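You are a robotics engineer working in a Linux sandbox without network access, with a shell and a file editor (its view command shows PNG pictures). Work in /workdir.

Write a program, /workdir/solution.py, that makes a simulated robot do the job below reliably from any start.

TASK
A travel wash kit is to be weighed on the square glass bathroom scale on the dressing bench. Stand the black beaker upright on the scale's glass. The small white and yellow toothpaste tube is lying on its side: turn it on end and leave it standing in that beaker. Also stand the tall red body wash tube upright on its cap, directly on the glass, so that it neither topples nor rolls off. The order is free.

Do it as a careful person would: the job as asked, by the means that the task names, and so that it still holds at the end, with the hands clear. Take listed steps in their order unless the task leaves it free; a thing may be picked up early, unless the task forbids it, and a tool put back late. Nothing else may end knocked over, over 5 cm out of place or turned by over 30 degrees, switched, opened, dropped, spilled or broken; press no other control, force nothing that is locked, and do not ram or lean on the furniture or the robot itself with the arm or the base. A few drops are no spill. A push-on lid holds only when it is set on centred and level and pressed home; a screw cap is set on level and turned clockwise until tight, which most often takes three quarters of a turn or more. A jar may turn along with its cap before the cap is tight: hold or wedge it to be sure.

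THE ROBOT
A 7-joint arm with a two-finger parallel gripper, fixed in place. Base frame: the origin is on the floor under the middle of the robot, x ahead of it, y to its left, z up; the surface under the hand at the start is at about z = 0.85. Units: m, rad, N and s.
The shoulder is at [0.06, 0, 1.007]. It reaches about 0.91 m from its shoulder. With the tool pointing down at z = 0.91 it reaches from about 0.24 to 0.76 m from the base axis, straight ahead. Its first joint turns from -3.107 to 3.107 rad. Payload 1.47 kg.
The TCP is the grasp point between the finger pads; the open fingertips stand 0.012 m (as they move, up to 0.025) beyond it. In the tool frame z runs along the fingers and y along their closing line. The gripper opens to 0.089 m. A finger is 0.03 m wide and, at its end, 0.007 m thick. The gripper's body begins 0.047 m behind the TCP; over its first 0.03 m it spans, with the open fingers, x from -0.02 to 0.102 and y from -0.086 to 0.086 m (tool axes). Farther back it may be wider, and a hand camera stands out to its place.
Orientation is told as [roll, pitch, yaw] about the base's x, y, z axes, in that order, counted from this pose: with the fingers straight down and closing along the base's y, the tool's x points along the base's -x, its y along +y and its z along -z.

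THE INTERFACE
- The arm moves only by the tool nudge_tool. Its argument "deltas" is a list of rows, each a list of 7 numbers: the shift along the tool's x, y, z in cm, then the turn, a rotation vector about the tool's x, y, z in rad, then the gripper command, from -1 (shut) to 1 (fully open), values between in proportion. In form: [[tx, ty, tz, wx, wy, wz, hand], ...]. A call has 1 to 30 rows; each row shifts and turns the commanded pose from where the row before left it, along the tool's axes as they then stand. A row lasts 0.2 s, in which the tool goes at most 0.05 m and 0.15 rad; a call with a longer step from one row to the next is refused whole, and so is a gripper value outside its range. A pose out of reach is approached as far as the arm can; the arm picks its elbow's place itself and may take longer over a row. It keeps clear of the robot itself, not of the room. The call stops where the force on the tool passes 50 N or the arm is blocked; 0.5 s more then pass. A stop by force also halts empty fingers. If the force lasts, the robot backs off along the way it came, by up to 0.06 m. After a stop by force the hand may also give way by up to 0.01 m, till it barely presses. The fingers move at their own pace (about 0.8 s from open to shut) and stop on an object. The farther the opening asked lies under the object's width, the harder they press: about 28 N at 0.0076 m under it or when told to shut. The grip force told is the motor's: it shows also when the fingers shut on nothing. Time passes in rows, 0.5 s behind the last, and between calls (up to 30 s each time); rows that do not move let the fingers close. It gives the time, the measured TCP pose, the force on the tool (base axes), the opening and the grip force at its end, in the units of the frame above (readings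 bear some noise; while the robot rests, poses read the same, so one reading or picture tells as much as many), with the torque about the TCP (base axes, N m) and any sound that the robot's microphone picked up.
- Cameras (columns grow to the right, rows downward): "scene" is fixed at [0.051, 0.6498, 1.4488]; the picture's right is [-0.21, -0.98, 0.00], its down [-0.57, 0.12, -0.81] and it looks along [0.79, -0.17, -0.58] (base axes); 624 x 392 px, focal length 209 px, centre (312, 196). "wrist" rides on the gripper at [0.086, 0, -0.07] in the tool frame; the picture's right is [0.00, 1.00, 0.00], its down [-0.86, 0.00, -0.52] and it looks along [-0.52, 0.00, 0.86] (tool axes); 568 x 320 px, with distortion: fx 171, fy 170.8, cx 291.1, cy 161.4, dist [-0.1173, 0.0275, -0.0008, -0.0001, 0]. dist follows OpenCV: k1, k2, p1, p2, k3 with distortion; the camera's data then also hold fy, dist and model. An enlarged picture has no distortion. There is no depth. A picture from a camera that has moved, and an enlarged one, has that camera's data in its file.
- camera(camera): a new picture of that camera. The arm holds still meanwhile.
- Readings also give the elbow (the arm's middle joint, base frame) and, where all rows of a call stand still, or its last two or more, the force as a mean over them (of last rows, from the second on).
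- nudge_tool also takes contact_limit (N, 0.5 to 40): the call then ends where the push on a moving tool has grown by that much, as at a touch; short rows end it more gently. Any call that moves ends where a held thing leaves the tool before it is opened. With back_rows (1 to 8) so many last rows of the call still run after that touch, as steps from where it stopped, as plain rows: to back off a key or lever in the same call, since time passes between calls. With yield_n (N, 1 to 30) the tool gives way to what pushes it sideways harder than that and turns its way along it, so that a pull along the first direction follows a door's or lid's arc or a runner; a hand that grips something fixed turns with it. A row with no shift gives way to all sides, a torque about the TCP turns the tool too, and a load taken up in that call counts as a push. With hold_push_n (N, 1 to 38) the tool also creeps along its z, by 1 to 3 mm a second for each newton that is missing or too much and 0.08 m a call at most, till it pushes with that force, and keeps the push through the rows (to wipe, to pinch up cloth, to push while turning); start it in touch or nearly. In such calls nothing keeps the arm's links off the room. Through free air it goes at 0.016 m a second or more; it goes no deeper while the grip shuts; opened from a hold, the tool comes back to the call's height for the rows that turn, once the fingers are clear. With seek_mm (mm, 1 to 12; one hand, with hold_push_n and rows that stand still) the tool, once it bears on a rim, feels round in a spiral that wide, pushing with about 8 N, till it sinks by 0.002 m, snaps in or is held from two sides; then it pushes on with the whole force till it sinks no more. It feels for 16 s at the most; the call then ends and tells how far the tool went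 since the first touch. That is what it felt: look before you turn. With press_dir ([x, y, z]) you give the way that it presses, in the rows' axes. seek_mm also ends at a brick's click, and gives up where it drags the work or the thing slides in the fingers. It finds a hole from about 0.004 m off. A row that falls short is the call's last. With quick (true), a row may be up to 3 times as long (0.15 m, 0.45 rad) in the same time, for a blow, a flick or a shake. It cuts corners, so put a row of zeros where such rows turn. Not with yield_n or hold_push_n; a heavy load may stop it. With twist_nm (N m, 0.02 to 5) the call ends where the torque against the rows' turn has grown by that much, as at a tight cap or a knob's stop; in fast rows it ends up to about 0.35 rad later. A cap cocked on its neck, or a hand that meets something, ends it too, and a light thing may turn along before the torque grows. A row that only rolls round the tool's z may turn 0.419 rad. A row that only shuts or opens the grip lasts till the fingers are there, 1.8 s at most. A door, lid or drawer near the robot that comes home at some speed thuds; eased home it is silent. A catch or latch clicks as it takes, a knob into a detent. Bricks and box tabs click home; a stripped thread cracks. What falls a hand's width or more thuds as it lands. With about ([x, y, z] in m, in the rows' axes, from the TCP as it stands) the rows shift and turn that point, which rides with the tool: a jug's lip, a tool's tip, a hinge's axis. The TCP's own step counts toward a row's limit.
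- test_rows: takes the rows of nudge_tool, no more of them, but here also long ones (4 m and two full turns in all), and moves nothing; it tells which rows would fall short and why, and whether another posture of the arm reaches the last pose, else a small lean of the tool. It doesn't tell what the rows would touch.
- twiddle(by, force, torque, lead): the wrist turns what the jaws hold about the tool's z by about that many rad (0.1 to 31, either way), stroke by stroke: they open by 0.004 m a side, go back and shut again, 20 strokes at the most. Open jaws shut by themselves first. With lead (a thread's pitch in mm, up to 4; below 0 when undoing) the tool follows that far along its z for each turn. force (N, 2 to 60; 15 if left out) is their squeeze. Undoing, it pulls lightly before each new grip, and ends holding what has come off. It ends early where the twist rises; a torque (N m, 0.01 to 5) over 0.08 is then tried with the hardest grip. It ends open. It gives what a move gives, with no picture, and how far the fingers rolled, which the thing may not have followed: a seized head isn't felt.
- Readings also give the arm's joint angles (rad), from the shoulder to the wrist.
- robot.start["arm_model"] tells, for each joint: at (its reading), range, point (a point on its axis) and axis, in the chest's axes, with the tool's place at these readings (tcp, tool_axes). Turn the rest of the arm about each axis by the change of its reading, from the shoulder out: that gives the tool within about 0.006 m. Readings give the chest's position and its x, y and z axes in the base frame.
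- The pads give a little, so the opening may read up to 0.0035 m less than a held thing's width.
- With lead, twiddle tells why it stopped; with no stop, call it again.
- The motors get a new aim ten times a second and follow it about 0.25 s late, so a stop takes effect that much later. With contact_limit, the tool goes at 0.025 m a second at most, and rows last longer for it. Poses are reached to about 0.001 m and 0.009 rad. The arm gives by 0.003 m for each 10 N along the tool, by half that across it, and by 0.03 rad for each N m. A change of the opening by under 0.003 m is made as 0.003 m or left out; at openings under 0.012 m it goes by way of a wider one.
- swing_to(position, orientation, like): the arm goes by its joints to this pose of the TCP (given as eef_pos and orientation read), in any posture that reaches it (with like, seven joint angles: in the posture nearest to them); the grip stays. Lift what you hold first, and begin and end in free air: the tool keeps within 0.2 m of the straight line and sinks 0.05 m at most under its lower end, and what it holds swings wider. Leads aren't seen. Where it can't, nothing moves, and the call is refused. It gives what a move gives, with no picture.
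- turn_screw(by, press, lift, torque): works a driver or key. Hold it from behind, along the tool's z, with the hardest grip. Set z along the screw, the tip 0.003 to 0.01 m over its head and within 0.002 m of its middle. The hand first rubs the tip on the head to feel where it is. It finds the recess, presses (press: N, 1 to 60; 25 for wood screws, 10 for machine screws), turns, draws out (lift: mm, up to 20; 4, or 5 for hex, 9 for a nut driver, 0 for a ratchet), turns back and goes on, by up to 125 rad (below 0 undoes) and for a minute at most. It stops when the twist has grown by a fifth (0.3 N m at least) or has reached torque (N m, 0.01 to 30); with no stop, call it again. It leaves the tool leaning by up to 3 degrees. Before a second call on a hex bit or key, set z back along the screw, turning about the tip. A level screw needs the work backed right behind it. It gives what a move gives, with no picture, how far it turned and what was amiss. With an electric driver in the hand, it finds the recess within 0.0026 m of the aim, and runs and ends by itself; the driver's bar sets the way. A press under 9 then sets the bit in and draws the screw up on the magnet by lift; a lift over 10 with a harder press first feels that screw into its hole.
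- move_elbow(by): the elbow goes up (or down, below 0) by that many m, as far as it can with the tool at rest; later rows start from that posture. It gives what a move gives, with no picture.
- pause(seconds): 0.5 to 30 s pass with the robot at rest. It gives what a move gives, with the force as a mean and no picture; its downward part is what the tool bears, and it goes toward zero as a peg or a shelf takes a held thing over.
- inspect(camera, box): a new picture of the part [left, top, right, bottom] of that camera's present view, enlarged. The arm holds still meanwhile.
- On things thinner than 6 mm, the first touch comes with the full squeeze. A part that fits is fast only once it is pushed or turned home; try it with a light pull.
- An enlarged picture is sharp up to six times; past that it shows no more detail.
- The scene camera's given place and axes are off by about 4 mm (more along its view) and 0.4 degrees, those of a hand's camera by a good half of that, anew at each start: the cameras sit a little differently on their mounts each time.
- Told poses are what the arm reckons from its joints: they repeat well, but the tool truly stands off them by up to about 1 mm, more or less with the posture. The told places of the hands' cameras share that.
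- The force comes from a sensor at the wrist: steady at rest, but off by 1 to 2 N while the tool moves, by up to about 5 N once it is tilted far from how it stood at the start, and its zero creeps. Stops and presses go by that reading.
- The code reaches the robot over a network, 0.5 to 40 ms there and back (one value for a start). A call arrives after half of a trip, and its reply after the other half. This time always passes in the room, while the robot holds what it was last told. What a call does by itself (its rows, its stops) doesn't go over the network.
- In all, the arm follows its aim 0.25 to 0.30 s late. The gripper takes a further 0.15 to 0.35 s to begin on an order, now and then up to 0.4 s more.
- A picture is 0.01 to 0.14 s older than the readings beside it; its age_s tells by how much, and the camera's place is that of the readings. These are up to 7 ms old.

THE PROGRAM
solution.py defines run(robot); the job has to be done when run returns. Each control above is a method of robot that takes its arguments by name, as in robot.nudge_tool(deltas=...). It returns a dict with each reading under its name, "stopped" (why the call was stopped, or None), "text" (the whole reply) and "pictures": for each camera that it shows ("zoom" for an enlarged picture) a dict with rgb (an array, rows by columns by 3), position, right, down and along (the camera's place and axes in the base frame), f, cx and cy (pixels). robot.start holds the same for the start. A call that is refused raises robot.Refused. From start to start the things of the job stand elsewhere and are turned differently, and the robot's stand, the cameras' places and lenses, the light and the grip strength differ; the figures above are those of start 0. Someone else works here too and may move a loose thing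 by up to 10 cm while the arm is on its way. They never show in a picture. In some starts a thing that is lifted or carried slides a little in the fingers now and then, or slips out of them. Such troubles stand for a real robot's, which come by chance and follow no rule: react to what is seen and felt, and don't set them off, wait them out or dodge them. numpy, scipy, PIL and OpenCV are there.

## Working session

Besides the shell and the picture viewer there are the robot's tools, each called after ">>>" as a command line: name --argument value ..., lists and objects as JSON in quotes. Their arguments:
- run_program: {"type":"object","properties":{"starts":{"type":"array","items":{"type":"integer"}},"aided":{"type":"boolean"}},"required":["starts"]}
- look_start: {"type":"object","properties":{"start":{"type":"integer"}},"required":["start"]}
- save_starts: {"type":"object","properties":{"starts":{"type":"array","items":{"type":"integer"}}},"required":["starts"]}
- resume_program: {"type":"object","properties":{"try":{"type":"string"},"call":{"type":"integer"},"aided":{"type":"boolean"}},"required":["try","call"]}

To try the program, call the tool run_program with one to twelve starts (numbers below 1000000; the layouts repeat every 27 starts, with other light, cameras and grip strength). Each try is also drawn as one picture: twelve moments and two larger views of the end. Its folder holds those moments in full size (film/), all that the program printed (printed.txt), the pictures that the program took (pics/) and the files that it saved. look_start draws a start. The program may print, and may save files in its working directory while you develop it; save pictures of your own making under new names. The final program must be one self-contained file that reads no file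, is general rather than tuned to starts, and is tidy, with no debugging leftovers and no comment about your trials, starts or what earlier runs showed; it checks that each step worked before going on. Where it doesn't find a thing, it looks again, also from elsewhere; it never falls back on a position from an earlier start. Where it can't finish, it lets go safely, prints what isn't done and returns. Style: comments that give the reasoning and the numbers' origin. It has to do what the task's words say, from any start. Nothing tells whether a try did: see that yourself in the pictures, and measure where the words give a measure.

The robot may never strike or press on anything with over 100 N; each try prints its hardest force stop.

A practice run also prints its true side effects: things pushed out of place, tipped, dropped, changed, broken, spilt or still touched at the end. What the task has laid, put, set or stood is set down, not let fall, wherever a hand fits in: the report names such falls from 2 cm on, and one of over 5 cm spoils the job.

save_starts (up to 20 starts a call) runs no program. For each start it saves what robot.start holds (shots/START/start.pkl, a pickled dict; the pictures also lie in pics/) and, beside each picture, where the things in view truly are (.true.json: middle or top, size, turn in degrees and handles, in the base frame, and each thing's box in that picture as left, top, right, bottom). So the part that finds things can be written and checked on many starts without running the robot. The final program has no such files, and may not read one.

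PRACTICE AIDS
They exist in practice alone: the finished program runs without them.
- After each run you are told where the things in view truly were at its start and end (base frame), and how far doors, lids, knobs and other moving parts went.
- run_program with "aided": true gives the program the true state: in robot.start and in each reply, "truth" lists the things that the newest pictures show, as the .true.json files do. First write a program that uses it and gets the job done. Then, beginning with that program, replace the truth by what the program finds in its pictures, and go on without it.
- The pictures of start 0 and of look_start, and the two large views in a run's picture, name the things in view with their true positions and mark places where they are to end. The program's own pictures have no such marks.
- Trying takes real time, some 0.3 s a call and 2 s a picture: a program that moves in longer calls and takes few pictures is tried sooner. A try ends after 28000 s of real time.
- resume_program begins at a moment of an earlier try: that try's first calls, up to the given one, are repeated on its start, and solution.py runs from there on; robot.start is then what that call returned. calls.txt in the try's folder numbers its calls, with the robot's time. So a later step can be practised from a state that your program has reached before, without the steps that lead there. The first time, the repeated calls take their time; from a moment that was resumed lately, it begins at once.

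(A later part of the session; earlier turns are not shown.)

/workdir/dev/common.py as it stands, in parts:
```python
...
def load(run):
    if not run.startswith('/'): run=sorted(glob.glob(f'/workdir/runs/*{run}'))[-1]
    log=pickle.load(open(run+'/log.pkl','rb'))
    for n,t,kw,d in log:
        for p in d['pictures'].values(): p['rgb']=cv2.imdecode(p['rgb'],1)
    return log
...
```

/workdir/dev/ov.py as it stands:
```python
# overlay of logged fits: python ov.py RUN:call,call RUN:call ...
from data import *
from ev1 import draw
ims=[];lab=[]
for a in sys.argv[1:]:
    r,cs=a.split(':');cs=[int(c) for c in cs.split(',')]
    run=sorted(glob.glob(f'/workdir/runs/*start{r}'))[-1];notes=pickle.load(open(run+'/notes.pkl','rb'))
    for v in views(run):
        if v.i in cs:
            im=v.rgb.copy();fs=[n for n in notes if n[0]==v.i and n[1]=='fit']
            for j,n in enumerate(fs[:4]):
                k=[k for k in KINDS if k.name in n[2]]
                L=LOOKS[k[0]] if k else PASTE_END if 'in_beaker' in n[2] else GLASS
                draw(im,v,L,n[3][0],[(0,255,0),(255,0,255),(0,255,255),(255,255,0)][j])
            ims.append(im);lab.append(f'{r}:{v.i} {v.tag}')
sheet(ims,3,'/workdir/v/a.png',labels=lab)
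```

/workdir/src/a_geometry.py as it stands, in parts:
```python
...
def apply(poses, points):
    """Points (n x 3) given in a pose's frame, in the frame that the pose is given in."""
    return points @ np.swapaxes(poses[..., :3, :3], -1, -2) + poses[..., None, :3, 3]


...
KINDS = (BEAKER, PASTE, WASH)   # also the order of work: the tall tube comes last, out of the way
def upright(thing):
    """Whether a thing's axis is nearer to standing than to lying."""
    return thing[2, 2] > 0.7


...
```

View /workdir/v/a.png

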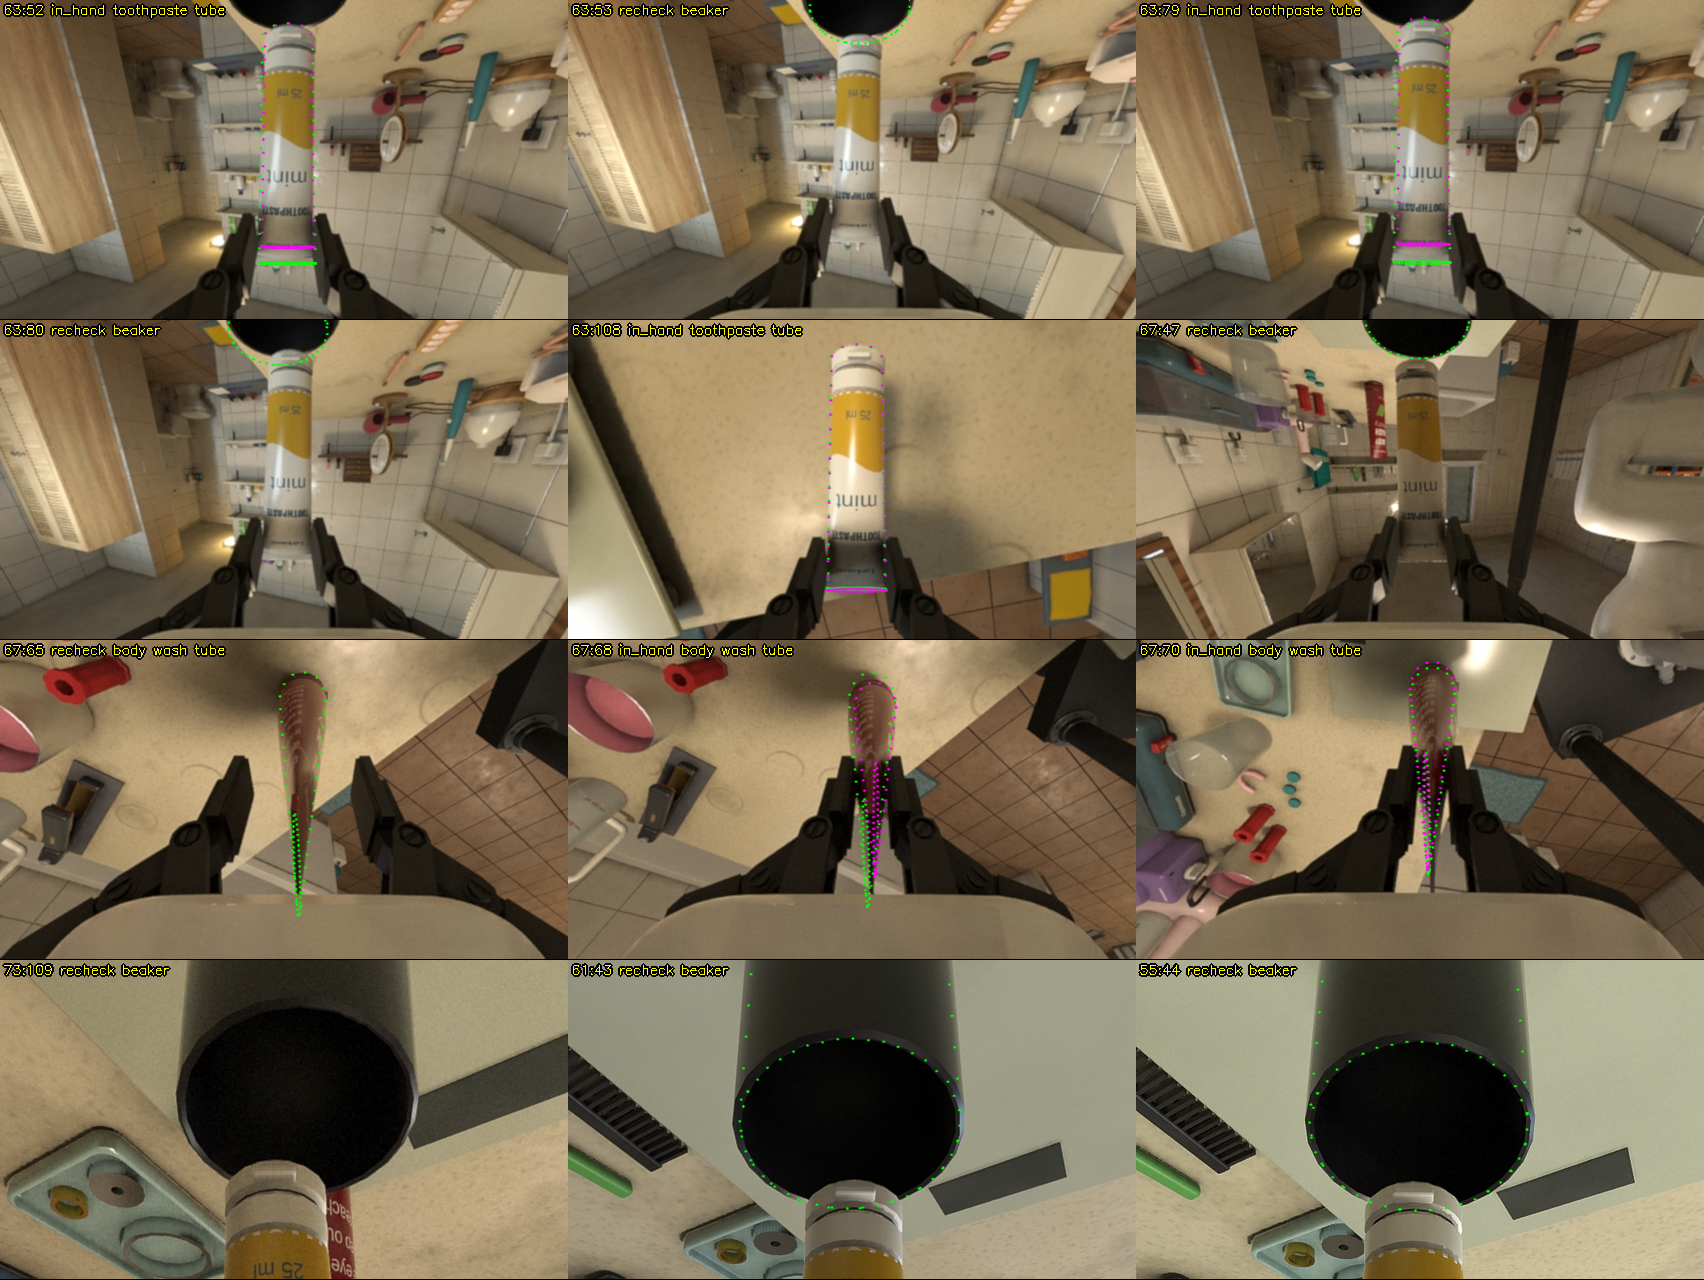

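```bash
cd /workdir/dev && cat > t14.py <<'EOF'
# misses in lookout searches
from data import *
for run in sorted(glob.glob('/workdir/runs/'+sys.argv[1]+'*')):
    notes=pickle.load(open(run+'/notes.pkl','rb'));log=pickle.load(open(run+'/log.pkl','rb'))
    last=[];n0=0
    for n,name,tag,r in notes:
        if name=='fit': last.append((n,r))
        else:
            if name=='find' and r is None:
                k=[k for k in KINDS if k.name in tag][0]
                T={}
                for l in log[:n+1]: T.update(l[3]['truth']);z=l[3].get('eef_pos',[0,0,0])[2] or z if 'z' in dir() else 0
                c=np.array(T[k.name]['centre'])
                g=[(m,'up' if upright(f[0]) else 'ly','e%.2f c%.2f s%.2f'%f[1:],round(1000*np.linalg.norm((apply(f[0],k.middle)[0]-c)[:2]))) for m,f in last]
                g=[x for x in g if x[3]<130]
                if z>1.2: print(run[-3:],n,k.name[:5],'tilt%.0f'%T[k.name]['tilt'],' '.join('%d:%s %s %dmm |'%x for x in sorted(set(g),key=lambda x:(x[0],x[3]))[-6:]))
            last=[]
EOF
python t14.py 008 | cut -c1-260; python - <<'EOF'
import pickle
R=pickle.load(open('/tmp/R.pkl','rb'))
for r in sorted([r for r in R if r[3]>0 and r[7]>.03],key=lambda r:-r[4])[:12]: print('   ',r[:4],'e%.2f c%.2f s%.2f err%.3f moved%.3f'%r[4:9])
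EOF
```

```text
t58 101 body  tilt0 
t60 6 body  tilt0 
t60 10 body  tilt0 9:ly e0.68 c1.00 s0.46 87mm | 10:up e0.75 c0.98 s0.66 5mm | 10:up e0.54 c0.91 s0.38 54mm | 10:up e0.51 c0.86 s0.39 72mm | 10:ly e0.60 c0.97 s0.46 77mm | 10:ly e0.63 c0.98 s0.61 95mm |
t60 37 body  tilt0 36:ly e0.58 c1.00 s0.56 117mm | 37:up e0.74 c0.97 s0.70 4mm | 37:up e0.51 c0.85 s0.43 57mm | 37:ly e0.58 c0.95 s0.52 77mm | 37:ly e0.62 c0.97 s0.64 95mm | 37:ly e0.68 c1.00 s0.49 96mm |
t60 66 body  tilt0 66:up e0.74 c0.98 s0.70 5mm | 66:up e0.53 c0.82 s0.40 58mm | 66:up e0.53 c0.82 s0.40 59mm | 66:ly e0.59 c0.96 s0.52 77mm | 66:ly e0.68 c1.00 s0.47 96mm | 66:ly e0.68 c1.00 s0.48 96mm |
t60 95 body  tilt0 95:up e0.74 c0.99 s0.66 5mm | 95:up e0.54 c0.90 s0.37 52mm | 95:up e0.51 c0.87 s0.39 73mm | 95:ly e0.57 c0.98 s0.42 76mm | 95:ly e0.65 c0.98 s0.58 94mm | 95:ly e0.64 c0.99 s0.59 95mm |
t62 3 beake tilt0 2:up e0.35 c0.89 s1.00 76mm | 2:up e0.34 c0.94 s1.00 79mm | 2:ly e0.46 c0.93 s1.00 86mm | 3:up e0.92 c0.81 s0.67 3mm | 3:ly e0.53 c0.74 s0.83 20mm | 3:ly e0.45 c0.49 s1.00 98mm |
t62 150 body  tilt0 
t62 213 beake tilt0 213:up e0.81 c0.84 s0.96 92mm |
t63 7 body  tilt0 6:up e0.53 c0.78 s1.00 43mm | 6:up e0.38 c0.74 s1.00 56mm | 6:ly e0.66 c0.84 s1.00 129mm | 7:up e0.53 c0.87 s1.00 1mm | 7:up e0.56 c0.78 s1.00 9mm | 7:ly e0.54 c0.67 s1.00 109mm |
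t63 10 body  tilt0 9:up e0.58 c0.78 s1.00 40mm | 9:up e0.39 c0.74 s1.00 50mm | 9:ly e0.64 c0.84 s1.00 122mm | 10:up e0.51 c0.87 s1.00 1mm | 10:up e0.38 c0.79 s1.00 17mm | 10:ly e0.42 c0.81 s1.00 120mm |
t63 36 body  tilt0 35:up e0.53 c0.79 s1.00 40mm | 35:up e0.41 c0.75 s1.00 51mm | 35:ly e0.63 c0.86 s1.00 126mm | 36:up e0.52 c0.87 s1.00 1mm | 36:up e0.33 c0.80 s1.00 38mm | 36:ly e0.42 c0.81 s1.00 121mm |
t63 92 body  tilt0 
t63 119 body  tilt0 118:up e0.56 c0.79 s1.00 42mm | 118:up e0.40 c0.74 s1.00 50mm | 118:ly e0.61 c0.85 s1.00 124mm | 119:up e0.54 c0.82 s1.00 5mm | 119:up e0.32 c0.78 s1.00 44mm | 119:ly e0.46 c0.77 s1.00 114mm |
t63 147 body  tilt0 
t63 177 body  tilt0 
t65 33 beake tilt88 
t65 36 tooth tilt1 34:ly e0.49 c0.58 s1.00 12mm | 35:ly e0.59 c0.50 s1.00 10mm |
t65 42 beake tilt88 40:ly e0.71 c0.75 s1.00 1mm | 40:ly e0.71 c0.74 s1.00 1mm | 40:up e0.49 c0.61 s1.00 31mm | 41:ly e0.61 c0.74 s1.00 2mm | 41:ly e0.60 c0.75 s1.00 2mm | 41:up e0.32 c0.57 s1.00 29mm |
t65 47 beake tilt88 
t65 101 body  tilt0 
t65 185 body  tilt0 
t66 6 tooth tilt1 
t67 8 body  tilt0 7:up e0.61 c0.90 s1.00 3mm | 7:up e0.65 c0.91 s1.00 4mm | 7:up e0.61 c0.81 s1.00 44mm | 8:up e0.60 c0.89 s1.00 4mm | 8:up e0.48 c0.82 s1.00 49mm |
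t67 82 beake tilt0 81:up e0.89 c1.00 s0.84 74mm |
t67 82 tooth tilt95 
t67 89 tooth tilt95 
t67 94 tooth tilt95 
t67 119 beake tilt0 118:up e0.58 c0.29 s0.34 5mm | 118:up e0.87 c0.89 s0.84 75mm |
t67 119 tooth tilt95 
t67 120 body  tilt0 119:up e0.86 c0.70 s0.51 1mm | 119:ly e0.63 c0.52 s0.41 82mm | 120:up e0.86 c0.50 s0.52 1mm | 120:ly e0.56 c0.36 s0.41 87mm |
t67 126 tooth tilt95 
t67 126 body  tilt0 
t67 131 tooth tilt95 
t67 132 body  tilt0 
t73 9 body  tilt0 8:up e0.44 c0.82 s0.67 35mm | 8:up e0.33 c0.75 s0.77 41mm | 8:ly e0.67 c1.00 s0.66 114mm | 8:ly e0.71 c1.00 s0.56 122mm | 9:up e0.81 c0.81 s0.70 4mm | 9:ly e0.67 c0.98 s0.56 128mm |
t73 32 beake tilt0 30:up e0.76 c0.52 s1.00 2mm | 30:up e0.85 c0.96 s1.00 36mm |
t73 62 beake tilt0 60:up e0.76 c0.49 s1.00 3mm | 60:up e0.85 c0.96 s1.00 36mm |
t73 92 beake tilt0 90:up e0.77 c0.49 s1.00 3mm | 90:up e0.77 c0.89 s1.00 36mm |
t73 122 beake tilt0 120:up e0.76 c0.90 s1.00 36mm |
t73 129 beake tilt0 127:up e0.60 c0.54 s1.00 3mm |
t84 78 body  tilt0 
    ('56', 207, 'body', 0.09) e0.71 c0.00 s0.49 err0.073 moved0.023
    ('62', 110, 'beakH', 0.09) e0.67 c0.00 s0.39 err0.087 moved0.016
    ('62', 34, 'toot', 0.06) e0.66 c0.00 s0.65 err0.040 moved0.028
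    ('84', 61, 'body', 0.09) e0.66 c0.00 s0.43 err0.066 moved0.024
    ('66', 64, 'body', 0.06) e0.65 c0.00 s0.54 err0.077 moved0.032
    ('55', 61, 'body', 0.06) e0.57 c0.46 s0.48 err0.042 moved0.018
    ('58', 35, 'toot', 0.06) e0.56 c0.00 s0.53 err0.066 moved0.006
    ('64', 37, 'toot', 0.09) e0.56 c0.00 s0.34 err0.092 moved0.018
    ('64', 37, 'toot', 0.06) e0.55 c0.43 s0.82 err0.030 moved0.036
    ('65', 165, 'body', 0.06) e0.55 c0.08 s0.78 err0.056 moved0.008
    ('65', 165, 'body', 0.04) e0.55 c0.07 s0.81 err0.055 moved0.021
    ('67', 40, 'toot', 0.09) e0.55 c0.00 s0.42 err0.081 moved0.009
```

```bash
cd /workdir/dev && python ov.py 63:7,10 67:8 65:41,35 62:3 60:10 73:9,30,31,32,33
```

```text
(no output)
```

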